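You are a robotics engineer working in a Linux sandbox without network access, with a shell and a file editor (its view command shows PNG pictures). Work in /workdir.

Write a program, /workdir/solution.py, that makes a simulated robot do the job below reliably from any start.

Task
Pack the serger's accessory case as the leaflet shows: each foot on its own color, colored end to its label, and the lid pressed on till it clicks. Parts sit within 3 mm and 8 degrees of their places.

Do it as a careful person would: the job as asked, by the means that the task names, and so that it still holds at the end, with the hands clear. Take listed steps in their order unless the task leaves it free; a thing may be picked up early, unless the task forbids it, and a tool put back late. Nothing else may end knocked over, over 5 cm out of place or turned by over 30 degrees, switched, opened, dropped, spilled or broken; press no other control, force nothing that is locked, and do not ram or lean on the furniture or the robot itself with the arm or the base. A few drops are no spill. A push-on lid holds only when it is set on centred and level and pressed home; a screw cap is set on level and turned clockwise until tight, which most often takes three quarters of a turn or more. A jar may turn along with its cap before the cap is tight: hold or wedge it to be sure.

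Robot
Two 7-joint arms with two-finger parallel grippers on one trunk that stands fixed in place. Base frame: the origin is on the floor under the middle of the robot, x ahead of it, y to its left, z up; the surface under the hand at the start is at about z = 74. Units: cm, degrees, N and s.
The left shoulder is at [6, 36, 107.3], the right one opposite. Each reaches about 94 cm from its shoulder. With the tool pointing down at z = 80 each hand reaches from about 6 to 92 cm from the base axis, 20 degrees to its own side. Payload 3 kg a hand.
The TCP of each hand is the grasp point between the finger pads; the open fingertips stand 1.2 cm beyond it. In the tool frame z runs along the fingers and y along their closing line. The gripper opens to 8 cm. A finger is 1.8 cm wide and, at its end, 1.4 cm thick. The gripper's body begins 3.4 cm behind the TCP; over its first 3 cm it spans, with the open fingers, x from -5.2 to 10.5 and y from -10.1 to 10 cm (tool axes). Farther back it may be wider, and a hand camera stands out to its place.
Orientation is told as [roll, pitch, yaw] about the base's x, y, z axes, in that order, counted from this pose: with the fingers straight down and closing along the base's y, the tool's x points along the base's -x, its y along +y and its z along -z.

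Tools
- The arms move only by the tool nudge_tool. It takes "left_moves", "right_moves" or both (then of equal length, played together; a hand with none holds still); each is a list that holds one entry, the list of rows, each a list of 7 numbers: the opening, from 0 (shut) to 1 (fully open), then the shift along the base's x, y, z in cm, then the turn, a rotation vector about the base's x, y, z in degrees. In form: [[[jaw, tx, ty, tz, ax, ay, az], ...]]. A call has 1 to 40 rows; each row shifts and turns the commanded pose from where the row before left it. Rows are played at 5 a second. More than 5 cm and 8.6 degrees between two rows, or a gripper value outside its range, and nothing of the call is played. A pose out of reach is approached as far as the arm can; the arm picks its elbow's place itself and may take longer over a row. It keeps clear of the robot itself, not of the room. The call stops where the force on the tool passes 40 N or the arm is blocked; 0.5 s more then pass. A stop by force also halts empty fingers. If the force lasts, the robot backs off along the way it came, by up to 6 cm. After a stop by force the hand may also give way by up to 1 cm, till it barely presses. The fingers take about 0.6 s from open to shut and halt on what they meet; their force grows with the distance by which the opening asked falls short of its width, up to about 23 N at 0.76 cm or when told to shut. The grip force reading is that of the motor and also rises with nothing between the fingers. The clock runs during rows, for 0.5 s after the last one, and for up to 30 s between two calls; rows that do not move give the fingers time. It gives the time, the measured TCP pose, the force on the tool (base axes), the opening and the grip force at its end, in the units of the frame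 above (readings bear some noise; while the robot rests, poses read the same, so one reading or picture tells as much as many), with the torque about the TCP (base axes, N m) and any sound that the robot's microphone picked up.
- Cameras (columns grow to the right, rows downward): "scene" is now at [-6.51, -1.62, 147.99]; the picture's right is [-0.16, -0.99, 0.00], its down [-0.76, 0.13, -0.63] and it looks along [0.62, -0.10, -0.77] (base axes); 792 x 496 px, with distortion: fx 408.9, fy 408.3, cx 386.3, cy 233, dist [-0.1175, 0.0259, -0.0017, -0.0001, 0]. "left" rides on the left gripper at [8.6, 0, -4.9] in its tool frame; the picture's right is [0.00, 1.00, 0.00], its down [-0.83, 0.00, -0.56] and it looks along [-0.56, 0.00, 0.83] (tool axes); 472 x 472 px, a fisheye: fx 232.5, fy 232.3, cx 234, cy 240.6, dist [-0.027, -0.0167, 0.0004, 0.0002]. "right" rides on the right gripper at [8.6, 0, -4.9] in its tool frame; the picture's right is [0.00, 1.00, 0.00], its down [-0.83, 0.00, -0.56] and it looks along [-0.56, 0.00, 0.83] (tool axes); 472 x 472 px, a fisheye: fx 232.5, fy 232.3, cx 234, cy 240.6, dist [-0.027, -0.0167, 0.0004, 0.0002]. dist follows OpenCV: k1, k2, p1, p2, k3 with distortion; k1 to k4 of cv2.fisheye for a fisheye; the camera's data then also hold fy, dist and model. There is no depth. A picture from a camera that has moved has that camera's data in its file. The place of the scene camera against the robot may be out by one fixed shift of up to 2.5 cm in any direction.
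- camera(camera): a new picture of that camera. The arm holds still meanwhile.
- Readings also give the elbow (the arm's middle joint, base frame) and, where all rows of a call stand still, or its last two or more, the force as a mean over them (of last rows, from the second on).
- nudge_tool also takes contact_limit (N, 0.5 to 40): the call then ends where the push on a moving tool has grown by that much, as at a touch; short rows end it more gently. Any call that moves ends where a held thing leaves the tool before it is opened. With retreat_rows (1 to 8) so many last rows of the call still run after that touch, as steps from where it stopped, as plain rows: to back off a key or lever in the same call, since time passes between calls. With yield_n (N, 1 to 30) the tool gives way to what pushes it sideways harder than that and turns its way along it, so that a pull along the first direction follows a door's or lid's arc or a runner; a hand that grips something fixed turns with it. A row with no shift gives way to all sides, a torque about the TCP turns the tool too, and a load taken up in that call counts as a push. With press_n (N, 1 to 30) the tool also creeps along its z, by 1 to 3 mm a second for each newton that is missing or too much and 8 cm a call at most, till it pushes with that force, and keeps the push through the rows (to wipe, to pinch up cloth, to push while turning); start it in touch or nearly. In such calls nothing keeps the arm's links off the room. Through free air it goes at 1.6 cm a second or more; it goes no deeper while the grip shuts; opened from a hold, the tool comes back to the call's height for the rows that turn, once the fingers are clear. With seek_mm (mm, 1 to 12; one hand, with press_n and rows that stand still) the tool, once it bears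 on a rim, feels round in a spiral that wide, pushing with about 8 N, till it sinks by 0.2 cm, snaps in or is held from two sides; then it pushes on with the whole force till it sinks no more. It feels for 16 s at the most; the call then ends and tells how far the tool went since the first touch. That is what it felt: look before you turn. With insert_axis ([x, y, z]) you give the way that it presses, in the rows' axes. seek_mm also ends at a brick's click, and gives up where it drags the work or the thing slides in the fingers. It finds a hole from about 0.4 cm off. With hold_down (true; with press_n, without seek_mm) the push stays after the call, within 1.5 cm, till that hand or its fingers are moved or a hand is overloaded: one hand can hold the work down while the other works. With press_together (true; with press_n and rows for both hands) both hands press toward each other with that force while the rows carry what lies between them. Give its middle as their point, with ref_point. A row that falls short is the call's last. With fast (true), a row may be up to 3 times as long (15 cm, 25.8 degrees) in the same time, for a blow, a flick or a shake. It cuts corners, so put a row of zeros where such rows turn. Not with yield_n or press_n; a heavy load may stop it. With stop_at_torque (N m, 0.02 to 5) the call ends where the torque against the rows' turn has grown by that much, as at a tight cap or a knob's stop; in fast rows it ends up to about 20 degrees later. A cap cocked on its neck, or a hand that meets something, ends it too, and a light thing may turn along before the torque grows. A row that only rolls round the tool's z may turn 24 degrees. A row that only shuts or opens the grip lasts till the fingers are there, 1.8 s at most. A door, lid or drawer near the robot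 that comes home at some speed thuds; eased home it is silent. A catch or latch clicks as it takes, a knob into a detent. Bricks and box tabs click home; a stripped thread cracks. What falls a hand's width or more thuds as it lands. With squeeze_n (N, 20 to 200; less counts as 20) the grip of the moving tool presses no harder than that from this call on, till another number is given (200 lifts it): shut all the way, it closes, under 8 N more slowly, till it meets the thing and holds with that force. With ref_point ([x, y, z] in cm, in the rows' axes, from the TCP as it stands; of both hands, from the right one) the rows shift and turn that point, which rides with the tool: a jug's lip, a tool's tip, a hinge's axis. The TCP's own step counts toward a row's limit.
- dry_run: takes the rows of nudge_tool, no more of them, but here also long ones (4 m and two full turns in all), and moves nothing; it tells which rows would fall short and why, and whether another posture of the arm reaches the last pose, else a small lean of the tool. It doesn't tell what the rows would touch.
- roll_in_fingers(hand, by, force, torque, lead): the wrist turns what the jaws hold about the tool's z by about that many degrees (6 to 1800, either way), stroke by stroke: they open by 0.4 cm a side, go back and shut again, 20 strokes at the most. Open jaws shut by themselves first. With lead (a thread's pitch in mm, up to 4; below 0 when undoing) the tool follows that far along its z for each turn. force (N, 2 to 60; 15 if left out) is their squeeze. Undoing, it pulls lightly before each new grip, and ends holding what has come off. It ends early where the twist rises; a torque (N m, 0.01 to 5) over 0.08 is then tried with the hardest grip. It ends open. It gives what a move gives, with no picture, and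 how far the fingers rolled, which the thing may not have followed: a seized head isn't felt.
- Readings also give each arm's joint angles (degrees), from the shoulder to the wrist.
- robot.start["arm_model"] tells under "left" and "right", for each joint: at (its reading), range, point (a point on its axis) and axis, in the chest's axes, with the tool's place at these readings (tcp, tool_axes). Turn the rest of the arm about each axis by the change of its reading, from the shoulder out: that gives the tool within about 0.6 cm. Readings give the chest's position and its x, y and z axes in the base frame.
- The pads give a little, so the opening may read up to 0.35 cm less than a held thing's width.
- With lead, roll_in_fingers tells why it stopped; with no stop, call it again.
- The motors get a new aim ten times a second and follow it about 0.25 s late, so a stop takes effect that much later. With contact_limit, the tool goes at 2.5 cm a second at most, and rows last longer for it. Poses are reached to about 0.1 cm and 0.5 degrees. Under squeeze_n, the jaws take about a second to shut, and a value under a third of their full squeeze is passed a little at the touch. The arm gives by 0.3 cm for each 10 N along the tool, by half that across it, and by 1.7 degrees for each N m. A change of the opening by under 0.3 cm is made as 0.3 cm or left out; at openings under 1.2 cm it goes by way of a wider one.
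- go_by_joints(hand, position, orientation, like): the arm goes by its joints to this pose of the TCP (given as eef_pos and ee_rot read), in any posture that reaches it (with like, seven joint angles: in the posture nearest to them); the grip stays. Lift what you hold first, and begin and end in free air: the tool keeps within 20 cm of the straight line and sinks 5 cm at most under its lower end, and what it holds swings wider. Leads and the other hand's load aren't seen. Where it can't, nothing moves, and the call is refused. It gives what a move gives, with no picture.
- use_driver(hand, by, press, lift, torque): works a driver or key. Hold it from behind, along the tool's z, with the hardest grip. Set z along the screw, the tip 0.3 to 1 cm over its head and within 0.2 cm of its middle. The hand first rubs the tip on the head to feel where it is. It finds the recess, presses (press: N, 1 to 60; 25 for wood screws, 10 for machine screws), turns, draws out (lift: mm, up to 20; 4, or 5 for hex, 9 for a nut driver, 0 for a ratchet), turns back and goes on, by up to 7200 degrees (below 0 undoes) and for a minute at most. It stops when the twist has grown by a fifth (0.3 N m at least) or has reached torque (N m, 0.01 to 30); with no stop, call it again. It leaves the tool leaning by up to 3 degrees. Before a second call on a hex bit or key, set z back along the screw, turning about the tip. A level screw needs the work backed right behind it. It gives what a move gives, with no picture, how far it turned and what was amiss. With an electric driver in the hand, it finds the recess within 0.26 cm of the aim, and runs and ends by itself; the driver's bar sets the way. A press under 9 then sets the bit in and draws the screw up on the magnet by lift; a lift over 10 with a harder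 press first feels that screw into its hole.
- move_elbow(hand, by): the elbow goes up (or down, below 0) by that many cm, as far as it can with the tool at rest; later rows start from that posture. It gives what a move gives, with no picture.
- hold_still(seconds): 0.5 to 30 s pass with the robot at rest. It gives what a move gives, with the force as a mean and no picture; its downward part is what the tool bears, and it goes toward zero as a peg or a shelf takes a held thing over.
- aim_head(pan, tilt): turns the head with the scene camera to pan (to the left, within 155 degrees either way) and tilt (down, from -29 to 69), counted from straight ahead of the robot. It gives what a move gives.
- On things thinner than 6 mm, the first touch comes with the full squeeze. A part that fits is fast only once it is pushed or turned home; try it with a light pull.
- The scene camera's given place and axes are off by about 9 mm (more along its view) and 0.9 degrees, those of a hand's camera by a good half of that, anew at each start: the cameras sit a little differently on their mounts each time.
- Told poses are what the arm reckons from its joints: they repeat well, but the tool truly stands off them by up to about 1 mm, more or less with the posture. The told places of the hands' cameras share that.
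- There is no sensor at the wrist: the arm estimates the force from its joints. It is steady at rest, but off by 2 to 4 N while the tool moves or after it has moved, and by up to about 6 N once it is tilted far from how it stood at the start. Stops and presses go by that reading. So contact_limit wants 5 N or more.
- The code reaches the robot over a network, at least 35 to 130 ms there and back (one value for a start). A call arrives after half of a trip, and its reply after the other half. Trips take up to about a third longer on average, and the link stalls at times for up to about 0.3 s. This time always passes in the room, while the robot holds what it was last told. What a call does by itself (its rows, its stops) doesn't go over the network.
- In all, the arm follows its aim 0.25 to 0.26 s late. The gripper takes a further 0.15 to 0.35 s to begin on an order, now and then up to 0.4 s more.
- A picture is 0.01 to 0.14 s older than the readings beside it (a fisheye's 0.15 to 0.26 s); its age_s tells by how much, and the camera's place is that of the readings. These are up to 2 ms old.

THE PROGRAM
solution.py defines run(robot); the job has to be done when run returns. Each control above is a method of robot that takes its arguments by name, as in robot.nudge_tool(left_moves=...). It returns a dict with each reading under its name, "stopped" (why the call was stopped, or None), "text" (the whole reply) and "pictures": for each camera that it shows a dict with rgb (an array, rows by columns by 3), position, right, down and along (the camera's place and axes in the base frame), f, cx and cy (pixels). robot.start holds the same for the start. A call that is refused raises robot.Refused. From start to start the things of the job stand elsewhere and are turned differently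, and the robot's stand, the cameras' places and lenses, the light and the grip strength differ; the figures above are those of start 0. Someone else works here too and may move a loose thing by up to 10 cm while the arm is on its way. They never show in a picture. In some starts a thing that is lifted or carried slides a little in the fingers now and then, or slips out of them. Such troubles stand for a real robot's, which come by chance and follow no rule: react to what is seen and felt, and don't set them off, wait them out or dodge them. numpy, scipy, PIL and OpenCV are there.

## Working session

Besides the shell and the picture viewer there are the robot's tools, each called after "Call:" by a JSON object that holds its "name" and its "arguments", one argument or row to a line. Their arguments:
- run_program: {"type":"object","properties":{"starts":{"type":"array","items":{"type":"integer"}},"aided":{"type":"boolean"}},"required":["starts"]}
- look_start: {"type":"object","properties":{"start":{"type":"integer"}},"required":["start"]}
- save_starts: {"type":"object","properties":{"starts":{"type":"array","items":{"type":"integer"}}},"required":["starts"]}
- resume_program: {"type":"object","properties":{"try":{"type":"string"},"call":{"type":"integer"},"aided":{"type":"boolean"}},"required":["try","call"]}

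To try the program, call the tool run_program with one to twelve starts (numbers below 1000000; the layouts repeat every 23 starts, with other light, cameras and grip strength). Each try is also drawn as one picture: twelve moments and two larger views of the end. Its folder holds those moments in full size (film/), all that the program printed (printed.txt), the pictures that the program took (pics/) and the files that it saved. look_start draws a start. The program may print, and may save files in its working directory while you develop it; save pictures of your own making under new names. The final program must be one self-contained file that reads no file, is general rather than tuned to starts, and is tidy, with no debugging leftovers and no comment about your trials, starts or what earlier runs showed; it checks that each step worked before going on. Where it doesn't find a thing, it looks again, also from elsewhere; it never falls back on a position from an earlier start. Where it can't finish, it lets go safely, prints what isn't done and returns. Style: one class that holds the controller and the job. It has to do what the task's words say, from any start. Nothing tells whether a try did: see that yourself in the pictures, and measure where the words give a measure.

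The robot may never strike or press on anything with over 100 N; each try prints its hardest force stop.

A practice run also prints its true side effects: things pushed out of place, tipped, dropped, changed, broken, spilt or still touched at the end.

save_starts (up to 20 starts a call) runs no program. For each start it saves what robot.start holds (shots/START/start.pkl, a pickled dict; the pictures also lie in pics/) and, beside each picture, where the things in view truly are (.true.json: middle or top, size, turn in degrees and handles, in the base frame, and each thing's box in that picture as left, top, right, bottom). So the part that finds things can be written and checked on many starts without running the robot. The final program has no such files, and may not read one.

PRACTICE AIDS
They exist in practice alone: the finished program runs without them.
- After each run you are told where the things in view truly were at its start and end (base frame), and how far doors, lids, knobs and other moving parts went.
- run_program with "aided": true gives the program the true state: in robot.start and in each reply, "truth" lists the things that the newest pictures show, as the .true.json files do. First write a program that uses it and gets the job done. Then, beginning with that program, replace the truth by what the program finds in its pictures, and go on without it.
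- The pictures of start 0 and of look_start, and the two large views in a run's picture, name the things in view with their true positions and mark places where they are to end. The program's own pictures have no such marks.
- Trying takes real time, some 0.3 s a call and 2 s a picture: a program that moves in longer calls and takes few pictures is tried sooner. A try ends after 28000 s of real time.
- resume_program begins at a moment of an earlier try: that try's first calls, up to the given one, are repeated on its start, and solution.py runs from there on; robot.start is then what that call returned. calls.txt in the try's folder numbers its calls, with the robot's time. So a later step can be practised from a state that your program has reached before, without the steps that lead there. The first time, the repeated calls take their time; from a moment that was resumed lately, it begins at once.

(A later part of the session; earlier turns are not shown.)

```bash
cd /workdir && wc -l src/*.py && cat dev/sub.py && cat dev/build.py
```

```text
  172 src/a_geometry.py
   96 src/b_models.py
  398 src/c_vision.py
  336 src/d_planning.py
  569 src/e_packer.py
 1571 total
def sub(path, old, new):
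    path='/workdir/'+path; s=open(path).read(); assert s.count(old)==1,(path,old,s.count(old)); open(path,'w').write(s.replace(old,new))
def between(path, start, end, new):
    path='/workdir/'+path; s=open(path).read(); assert s.count(start)==1,(start,s.count(start)); i=s.index(start); j=s.index(end,i) if end else len(s); open(path,'w').write(s[:i]+new+s[j:])
a,b,c,d,e,tail='src/a_geometry.py','src/b_models.py','src/c_vision.py','src/d_planning.py','src/e_packer.py','dev/tail.py'
import glob,sys
text=''.join(open(f).read() for f in sorted(glob.glob('/workdir/src/[a-e]_*.py')))
if 'final' not in sys.argv: text+=open('/workdir/dev/tail.py').read()
for extra in sys.argv[1:]:
    if extra.endswith('.py'): text+=open(extra).read()
open('/workdir/solution.py','w').write(text); compile(text,'solution.py','exec'); print(len(text.split('\n')),'lines')
```

```bash
cd /workdir && cat src/e_packer.py | head -520
```

```text
# ----------------------------------------------------------------------------------------------- the job

ATTEMPTS = 12
ROUNDS = 4
USUAL_POSTURE = [0, -25, 0, 150, 0, 53, 0]
# Roll, pitch and yaw of the views from which a hand's camera is calibrated.
CALIBRATION_VIEWS = [(0, 0, 70), (25, 0, 20), (-22, 0, 20), (0, 22, -40), (0, -18, -80), (0, 0, -140), (0, 0, 0)]
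# Places to look at, from the mat's middle, so that all of the work area is seen.
SURVEY = [(15, -30), (-3, -30), (-24, -30), (-24, -8), (15, -8), (15, 14), (15, 38), (-3, 38), (-24, 38), (-24, 14), (-3, 14)]
# Places, along and across a seat, at which a load is tried one after the other.
PROBES = [(0, 0), (0.14, 0), (-0.14, 0), (0, 0.12), (0, -0.12), (0.3, 0), (-0.3, 0),
          (0.14, 0.12), (-0.14, 0.12), (-0.14, -0.12), (0.14, -0.12)]


class Packer:
    """Finds the parts, seats them one by one and presses the lid on. A step that fails raises RuntimeError."""

    def __init__(self, robot):
        self.robot, self.reading, self.hand = robot, robot.start, 'right'
        self.hands = {}
        for hand in SIDES:
            told = view_of(robot.start['pictures'][hand], MOUNT, USUAL_TINT).tool
            self.hands[hand] = Record(mount=MOUNT, tint=USUAL_TINT, opening=8.0, aim=told, cramped=False,
                                      offset=told[:3, 3] - robot.start[hand + '_eef_pos'])
        self.mat = self.case = self.leaflet = self.load = self.dropped = self.trouble = None
        self.poses, self.packed, self.sounds, self.failures = {}, set(), [], 0
        self.on_side, self.upset = set(), False

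    # What is known

    @property
    def arm(self):
        return self.hands[self.hand]

    def tool(self):
        turn = Rotation.from_euler('xyz', self.reading[self.hand + '_ee_rot'], degrees=True).as_rotvec(degrees=True)
        return pose_of(self.reading[self.hand + '_eef_pos'] + self.arm.offset, turn) @ upright(0.0)

    def width(self):
        return self.reading[self.hand + '_grip_width']

    def push(self):
        return self.reading.get(self.hand + '_mean force', self.reading[self.hand + '_wrist_force'])[2]

    def supports(self):
        return [(MAT, self.mat), (CASE_BLOCK, self.case), *self.placed()]

    def seat(self, thing):
        return self.case @ thing.seat

    def case_model(self):
        return case_with(tuple(sorted(self.packed)))

    def loose(self, thing=None):
        """The things that are not packed, except for one of them, each with its pose."""
        return [(THINGS[name], pose) for name, pose in self.poses.items() if THINGS[name] is not thing]

    def placed(self):
        return [(THINGS[name].model, self.seat(THINGS[name])) for name in self.packed]

    def obstacles(self, thing=None):
        if self.mat is None:
            return []
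        leaflet = (LEAFLET_ROW, self.mat) if self.leaflet is None else (LEAFLET, self.leaflet)
        return [*self.supports(), (SURROUNDS, self.mat), leaflet, *[(other.model, pose) for other, pose in self.loose(thing)]]

    def uncluttered(self, view, thing=None):
        """The view without the leaflet and the loose things other than this one."""
        leaflet = [] if self.leaflet is None else [(LEAFLET, self.leaflet)]
        return screened(view, [(other.model, pose) for other, pose in self.loose(thing)] + leaflet)

    def cleared(self, view, thing):
        """The view without anything that is known and might pass for this thing."""
        view = self.uncluttered(view, thing)
        return view if thing is LID else against_case(screened(view, self.placed()), self.case)

    # Moving

    def rows(self, path):
        shifts, turns = change(np.concatenate([self.arm.aim[None], path[:-1]]), path)
        return {self.hand + '_moves': [np.c_[np.full(len(path), self.arm.opening / 8), shifts, turns].tolist()]}

    def play(self, path, still=0, **options):
        """Moves along a path and then rests for some rows. Tells whether nothing stopped the hand."""
        path = np.concatenate([path, path[-1:].repeat(still, 0)])
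        for start in range(0, len(path), 40):
            self.reading = self.robot.nudge_tool(**self.rows(path[start:start + 40]), **options)
            self.arm.aim = path[:start + 40][-1]
            shift, turn = change(self.arm.aim, self.tool())
            self.arm.cramped = 'out of reach' in self.reading['text']
            stopped = self.reading['stopped'] or self.arm.cramped or norm(shift) > 2.5 or norm(turn) > 6
            if stopped:
                self.arm.aim = self.tool()
            if self.reading.get('heard'):
                self.sounds.append(self.reading['heard'])
            if self.load and self.width() < 0.4:
                self.dropped = self.load.thing
                self.poses[self.dropped.name], self.load = self.tool() @ self.load.held, None
                raise RuntimeError('it slipped from the fingers')
            if stopped:
                return False
        return True

    def glide(self, goal, still=0, **options):
        return self.play(between(self.hand, self.arm.aim, goal), still, **options)

    def rise(self, height):
        self.glide(backed_off(self.arm.aim, height))

    def travel(self, goal, still=0):
        """Goes round all obstacles to a pose. After a long rest there, the aim is drawn toward what the arm reads."""
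        thing = self.load and self.load.thing
        path = route(self.hand, self.arm.aim, goal, self.arm.opening or self.width(), self.load, self.obstacles(thing))
        if path is None or not self.play(path, still):
            raise RuntimeError('the way is blocked')
        if still > 2:
            self.arm.aim = moved(goal, *[0.4 * error for error in change(goal, self.tool())])

    def set_jaws(self, opening):
        self.arm.opening = min(opening, 8)
        self.play(self.arm.aim[None])

    def park(self):
        """Parks the hand and takes the arm back to its usual posture, from which it drifts as the hand goes about.
        An arm with joints at their ends goes the rest of the way by its joints."""
        goal = upright(0.0, place=PARKING[self.hand])
        try:
            self.travel(goal)
        except RuntimeError:
            if not self.arm.cramped:
                raise
        with suppress(self.robot.Refused):
            self.reading = self.robot.go_by_joints(hand=self.hand, position=(goal[:3, 3] - self.arm.offset).tolist(),
                                                   orientation=[0, 0, 0], like=USUAL_POSTURE)
        if norm((self.tool() - goal)[:3, 3]) > 2.5:
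            self.arm.aim = self.tool()
            raise RuntimeError('the arm is stuck')
        self.arm.aim, self.arm.cramped = goal, False

    def use(self, hand):
        if hand != self.hand:
            self.park()
            self.hand = hand

    def can_follow(self, *goals):
        legs = [between(self.hand, a, b) for a, b in zip((self.arm.aim, *goals), goals)]
        try:
            reply = self.robot.dry_run(**self.rows(np.concatenate([leg[(len(leg) - 1) % 5::5] for leg in legs])))
        except self.robot.Refused:
            return False
        return not any(key.endswith('would fall short') for key in reply)

    # Looking

    def picture(self):
        return view_of(self.robot.camera(camera=self.hand)['pictures'][self.hand], self.arm.mount, self.arm.tint)

    def look(self):
        view = self.picture()
        return screened(view if self.mat is None else without_floor(view, self.mat), fingers(view.tool, self.width()))

    def face(self, point, distance, grasp=None):
        """Turns a camera on a point. It does so from a pose like the grasp, if one is given, so that the camera's errors
        cancel when the thing is put down; otherwise with whichever hand has it easier."""
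        if not self.load:
            if grasp is None and (norm((point - shoulder(self.hand))[:2]) > 80 or point[1] * SIDES[self.hand] < -12):
                self.use(min(SIDES, key=lambda hand: norm(point - shoulder(hand))))
            self.arm.opening = 8.0
        like, likeness = (self.arm.aim, 1) if grasp is None else (grasp, 3)
        goal = outlook(self.hand, like, likeness, point, distance + 4 * bool(self.load), self.obstacles())
        if goal is None:
            raise RuntimeError('there is no view of it')
        self.travel(goal, still=1 if distance > 20 else 3)

    def look_at(self, point, distance):
        self.face(point, distance)
        return self.look()

    def look_two_ways(self):
        """Views from where the hand is and, if there is room, from a quarter turn round."""
        views, side = [self.look()], side_view(self.hand, self.arm.aim, self.obstacles())
        if side is not None:
            self.travel(side, still=2)
            views.append(self.look())
        return views

    def get_bearings(self):
        """Finds the case and the mat roughly, from high up with both hands."""
        self.mat = None
        for forward, height in ((48, 100), (56, 104), (42, 104)):
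            views = []
            for hand in sorted(SIDES, key=lambda hand: hand != self.hand):
                self.hand = hand
                self.glide(upright(0.0, place=(forward, 21 * SIDES[hand], height)), still=1)
                views.append(self.look())
            self.case = find_case(CASE, views)
            if self.case is not None:
                self.mat = find_mat(views, self.case[:3, 3])
                self.hand = 'left'
                self.use('right')
                return
        raise RuntimeError('the case is not to be seen')

    def calibrate_camera(self):
        """Finds where the camera of the hand in use sits on it, and its colour cast, from views of the case."""
        views, middle, side = [], carry(self.case, Z * 2), SIDES[self.hand]
        back, up = combinations(range(0, 25, 2), range(0, 9, 2))
        shifts = np.outer(back, unit((shoulder(self.hand) - middle) * (1, 1, 0))) + np.outer(up, Z)
        for roll, pitch, yaw in CALIBRATION_VIEWS:
            tool = upright(heading(middle - shoulder(self.hand)) + yaw * side, pitch, roll * side)
            tools = pose_of(shifts + middle - carry(tool @ MOUNT, Z * 21)) @ tool
            usable = np.isfinite(strain(self.hand, tools, 70)) & (hand_room(tools, 8, self.obstacles()) > 1.5)
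            usable &= tools[:, 2, 3] > TABLE_TOP + 9.5
            if usable.any():
                self.travel(tools[np.where(usable, back + up, np.inf).argmin()], still=2)
                views.append(self.look())
        mount, case = calibrate(views, self.arm.mount, self.case)
        views = [altered(view, camera=view.tool @ mount) for view in views]
        if len(views) < 5 or min(sharpness(CASE, case, view) for view in views) < 0.4:
            raise RuntimeError('the views of the case do not agree')
        self.arm.mount, self.arm.tint, self.case = mount, self.arm.tint + tint_of(views, case), case

    def survey(self):
        """Looks over the work area and notes where the mat, the leaflet and all loose things are."""
        places = carry(self.mat, [(x, y, 1) for x, y in SURVEY])
        views = [self.look_at(place, 24) for place in places[::1 if self.hand == 'right' else -1]]
        self.mat = find_mat(views, self.mat[:3, 3])
        self.leaflet = find_leaflet(views, self.mat)
        self.poses = {}
        for thing in sorted(THINGS.values(), key=lambda thing: -thing.model.high[0]):
            if thing.name not in self.packed:
                self.find(thing, views)

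    def find(self, thing, views):
        """Notes where these views show a thing, and tells whether they do. An upturned foot may show only its sole."""
        views = [self.cleared(view, thing) for view in views]
        guises = [thing] + [altered(thing, mark='sole', rests=thing.rests[-1:])] * ('sole' in thing.model.paint)
        return any(self.note(thing, spot(guise, views, self.mat, self.supports())) for guise in guises)

    def note(self, thing, sighting):
        """Keeps a sighting if it is convincing, and tells whether it is."""
        convincing = sighting is not None and sighting.worth > thing.least_worth
        if convincing:
            self.poses[thing.name] = sighting.pose
        return convincing

    def find_case_again(self):
        """Looks for the case. While something hides it, its noted place stands."""
        for distance in (26, 32):
            view = self.look_at(self.case[:3, 3], distance)
            case = find_case(self.case_model(), [view])
            if case is not None and self.refit_case(self.uncluttered(view), case) is not None:
                return

    def refit_case(self, view, guess):
        """The case's pose as one view has it, which also becomes its noted place; None if it is not near the guess."""
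        case = fit(self.case_model(), guess, [view], (0.5, 0.5, 0.1, 0.4, 0.4, 3), reaches=(10, 7, 5, 3, 2, 2))
        if sharpness(self.case_model(), case, view) < 0.4:
            return None
        self.case = pose_of(np.r_[case[:2, 3], self.case[2, 3]], Z * heading(case[:3, 0]))
        return case

    def take_stock(self):
        """After a failed step, makes sure of the case's place, and now and then of everything else."""
        if self.upset:
            self.find_case_again()
            if self.failures % 3 == 2:
                self.survey()
            self.upset = False

    def hunt(self, thing):
        """Finds a thing again: first round where it last was, in two views so that glare does not pass for it, then
        everywhere. A part that is nowhere to be seen can only be in its own pocket, where its colour does not stand out."""
        last, self.dropped = self.poses.pop(thing.name, None), None
        if last is not None:
            self.face(np.r_[last[:2, 3], TABLE_TOP + 1.5], 24)
            if self.find(thing, self.look_two_ways()):
                return
        self.find_case_again()
        self.survey()
        if thing.name not in self.poses:
            if thing is LID:
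                raise RuntimeError('the lid is not to be seen')
            self.poses[thing.name] = self.seat(thing)

    def sight(self, thing, views):
        """Notes how a thing lies near its noted place, and tells whether the last view shows it there."""
        views = [self.cleared(view, thing) for view in views]
        mark = carry(self.poses[thing.name], thing.model.skin[thing.model.paint == thing.mark].mean(0))
        near = [place for place, area in patches(views[0], thing.mark, mark[2]) if area > 0.4 and norm(place - mark) < 3.5]
        sighting = locate(altered(thing, rests=[(thing.rests[1][0], 0)]) if thing.name in self.on_side else thing,
                          near[0] if near else mark, views, self.supports())
        last, _ = support(thing.model, sighting.pose[None], views[-1], evidence_maps(thing.model, views[-1]))
        return last[0] > thing.least_worth / 3 and self.note(thing, sighting)

    def measure_load(self):
        """Measures, in one picture, the case and how the load sits in the fingers. Returns the tool's goal, or None
        if the case has been moved."""
        view, thing = self.picture(), self.load.thing
        loaded = view.tool @ self.load.held
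        behind = screened(view, [(thing.outline, loaded), *fingers(view.tool, self.width())])
        case = self.refit_case(self.uncluttered(behind, thing), self.case)
        if case is None:
            return None
        self.load.held = inv(view.tool) @ fit(thing.outline, loaded, [view], (0.01, 0.15, 0.01, 0.05, 0.05, 0.05))
        seat = case @ thing.seat
        return pose_of((*seat[:2, 3], self.case[2, 3] + thing.seat[2, 3]), Z * heading(seat[:3, 0])) @ inv(self.load.held)

    def look_into_case(self):
        """Two views, with their cameras set right by the case that they show."""
        views = self.look_two_ways()
        cases = [self.refit_case(self.uncluttered(view), self.case) for view in views]
        if any(case is None for case in cases):
            raise RuntimeError('the case has been moved')
        return [altered(view, camera=self.case @ inv(case) @ view.camera) for view, case in zip(views, cases)]

    def check_seat(self, thing, views):
        """Lists a part as packed if it is seen in its seat, else notes how it seems to lie. Returns what was found."""
        found = fit_at_seat(thing, self.seat(thing), views)
        if found.seated:
            self.packed.add(thing.name)
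            self.poses.pop(thing.name, None)
        else:
            self.packed.discard(thing.name)
            self.poses[thing.name] = found.pose
        return found

    def look_at_seat(self, thing):
        self.face(middle_of(thing.model, self.seat(thing)), 15)
        return self.check_seat(thing, self.look_into_case())

    def inspect(self):
        """Looks into both halves of the case, and more closely at any packed part that does not seem seated."""
        for x in (-6, 6):
            self.face(carry(self.case, (x, 0, 2)), 15)
            views = self.look_into_case()
            for thing in PARTS:
                if thing.name in self.packed and thing.seat[0, 3] * x > 0 and not self.check_seat(thing, views).seated:
                    self.look_at_seat(thing)

    # Handling

    def choose_plan(self, thing):
        """The best plan that the arm can follow, or None. Its hand is taken into use."""
        for plan in plans(thing, self.poses[thing.name], self.seat(thing), self.supports(), self.obstacles(thing),
                          self.hand, self.arm.aim, self.failures):
            self.use(plan.hand)
            above = backed_off(plan.grasp, APPROACH)
            if self.can_follow(above, plan.grasp, above, moved(plan.goal, thing.hover * Z), plan.goal):
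                return plan
        return None

    def hover(self, plan, still=0):
        if plan is None:
            raise RuntimeError('there is no way to grip it')
        self.arm.opening = plan.opening
        self.travel(backed_off(plan.grasp, APPROACH), still)
        return plan

    def approach(self, thing):
        """Brings a hand over the thing, looking thrice on the way. Returns the plan, or None if it must begin anew."""
        plan = self.choose_plan(thing)
        self.face(carry(self.poses[thing.name], Z * thing.grip_height), 15, plan and plan.grasp)
        views, hand = self.look_two_ways(), self.hand
        for last in (False, True):
            if not self.sight(thing, views):
                return self.hunt(thing)
            plan = self.choose_plan(thing)
            if self.hand != hand:
                return None
            self.hover(plan, still=0 if last else 3)
            if not last:
                views.append(self.look())
        return plan

    def pick(self, plan):
        if not self.glide(plan.grasp, still=3, contact_limit=10):
            raise RuntimeError('the fingers met something')
        thing, held = plan.thing, inv(self.tool()) @ plan.grasp @ plan.held
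        held[:3, :3], held[1, 3] = plan.held[:3, :3], plan.held[1, 3]
        self.set_jaws(0)
        missed = self.width() < 0.6 or plan.direct and abs(self.width() - plan.width) > 0.45
        if plan.direct and not missed and not thing.upright_widths[0] < self.width() < thing.upright_widths[1]:
            self.on_side.add(thing.name)
        elif not missed:
            self.load = Record(thing=thing, held=held, origin=plan.grasp)
            self.on_side.discard(thing.name)
            return self.rise(APPROACH)
        self.set_jaws(plan.opening)
        raise RuntimeError('it does not sit in the fingers as it should')

    def let_go(self, play):
        self.poses[self.load.thing.name], self.load = self.tool() @ self.load.held, None
        self.set_jaws(self.width() + play)
        self.rise(APPROACH)

    def set_down(self, goal):
        self.travel(moved(goal, self.load.thing.hover * Z))
        self.glide(goal, contact_limit=8)
        self.let_go(1.5)

    def unload(self):
        """Puts the load down on a free place; failing that, where it came from; failing that, right below the hand."""
        thing = self.load.thing
        free = resting_place(self.hand, thing, self.load.held, min(self.width() + 1.5, 8), self.arm.aim[:3, 3],
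                             self.seat(thing), self.supports(), self.obstacles(thing))
        for goal in (free, self.load.origin):
            if self.load and goal is not None:
                with suppress(RuntimeError):
                    self.set_down(goal)
        if self.load:
            self.glide(moved(self.arm.aim, (TABLE_TOP + 1.5 - self.arm.aim[2, 3]) * Z), contact_limit=8)
            self.let_go(1.5)

    def slide(self, plan):
        if not self.glide(moved(plan.grasp, 0.4 * Z), contact_limit=10):
            raise RuntimeError('the fingers met something')
        self.press(plan.grasp, -0.2)
        self.glide(moved(plan.goal, -0.2 * Z), contact_limit=15)
        self.poses[plan.thing.name] = self.tool() @ inv(plan.grasp) @ self.poses[plan.thing.name]
        self.rise(APPROACH)

    def press(self, goal, height):
        """Slowly takes the aim to a height over the goal. Returns the height at which the tool stays."""
        heights = np.linspace(self.arm.aim[2, 3] - goal[2, 3], height, 5)[1:]
        self.play(moved(goal, np.outer(heights, Z)), still=2)
        return self.tool()[2, 3] - goal[2, 3]

    def bring_over_seat(self):
        """Carries the load over its seat and returns the tool's pose for seating it."""
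        thing = self.load.thing
        for _ in range(3):
            self.travel(moved(self.seat(thing) @ inv(self.load.held), thing.hover * Z), still=3)
            goal = self.measure_load()
            if goal is None:
                self.find_case_again()
            elif norm((goal - self.arm.aim)[:2, 3]) < 1:
                return goal
        raise RuntimeError('its place is not to be made out')

    def lower_into_seat(self, goal):
        """Tries the places round the goal till the load goes home. Returns the tool's pose there."""
        for offset in PROBES:
            trial = moved(goal, (goal @ self.load.held)[:3, :2] @ offset)
            above = moved(trial, (self.load.thing.depth + 0.5) * Z)
            if not self.glide(above, still=2, contact_limit=10):
                break
            if self.press_home(trial):
                return trial
            self.glide(above)
        raise RuntimeError('it does not go into its place')

    def press_home(self, goal):
        """Feels lightly whether the load enters its seat. If so, presses it to the floor, and the lid on till it clicks.
        Tells whether it went home."""
        depth, self.sounds = self.load.thing.depth, []
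        down = self.press(goal, 0.4 * depth) < depth - 0.2 and self.press(goal, -0.35) < self.load.thing.proud
        if self.load.thing is not LID:
            return down
        while down and not self.sounds and self.push() < 33 and self.arm.aim[2, 3] > goal[2, 3] - 2.2:
            self.press(goal, self.arm.aim[2, 3] - goal[2, 3] - 0.2)
        return bool(self.sounds)

    def reach_for(self, thing):
        """Brings a hand over a thing that is not yet packed. Returns the plan, or None if that has to begin anew."""
        if thing.name not in self.poses:
            return self.hunt(thing)
        away = middle_of(thing.model, self.poses[thing.name]) - middle_of(thing.model, self.seat(thing))
        if thing is not LID and norm(away) < 1.3:
            found = self.look_at_seat(thing)
            if found.seated:
                return None
            if found.distinct:
                return self.hover(self.choose_plan(thing))
        return self.hunt(thing) if thing is self.dropped else self.approach(thing)

    def put_in(self, thing):
        goal = self.lower_into_seat(self.bring_over_seat())
        self.press(goal, self.tool()[2, 3] - goal[2, 3] - 0.05)
        self.let_go(1.5 if thing is LID else 0.55)
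        self.set_jaws(8)
        if thing is LID:
            self.packed.add(thing.name)
        else:
            self.check_seat(thing, self.look_into_case())

    def attempt(self, thing):
        """One go at seating a thing, or at putting it where the next go can. Tells whether it is seated."""
        self.take_stock()
        plan = self.reach_for(thing)
        if plan and plan.held is None:
            self.slide(plan)
        elif plan and plan.direct:
            self.pick(plan)
            self.put_in(thing)
        elif plan:
            self.pick(plan)
            self.set_down(plan.goal)
            self.failures = 0
        return thing.name in self.packed

    def close(self):
        """One go at the lid, after a look at the parts unless it may be lying on them. Tells whether that is over,
        which it also is if a part has to be seated first."""
        self.take_stock()
        if LID.name in self.poses and is_low(self.poses[LID.name]):
            self.inspect()
        return len(self.packed) < len(PARTS) or self.attempt(LID)

    # The job

    def get_clear(self):
        """Gets the hand up and empty, however a failed step has left it."""
        cramped = self.arm.cramped
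        lacking = CRUISE + 2 * bool(self.load) - self.arm.aim[2, 3]
        if lacking > 1:
            self.rise(lacking)
        if cramped:
```

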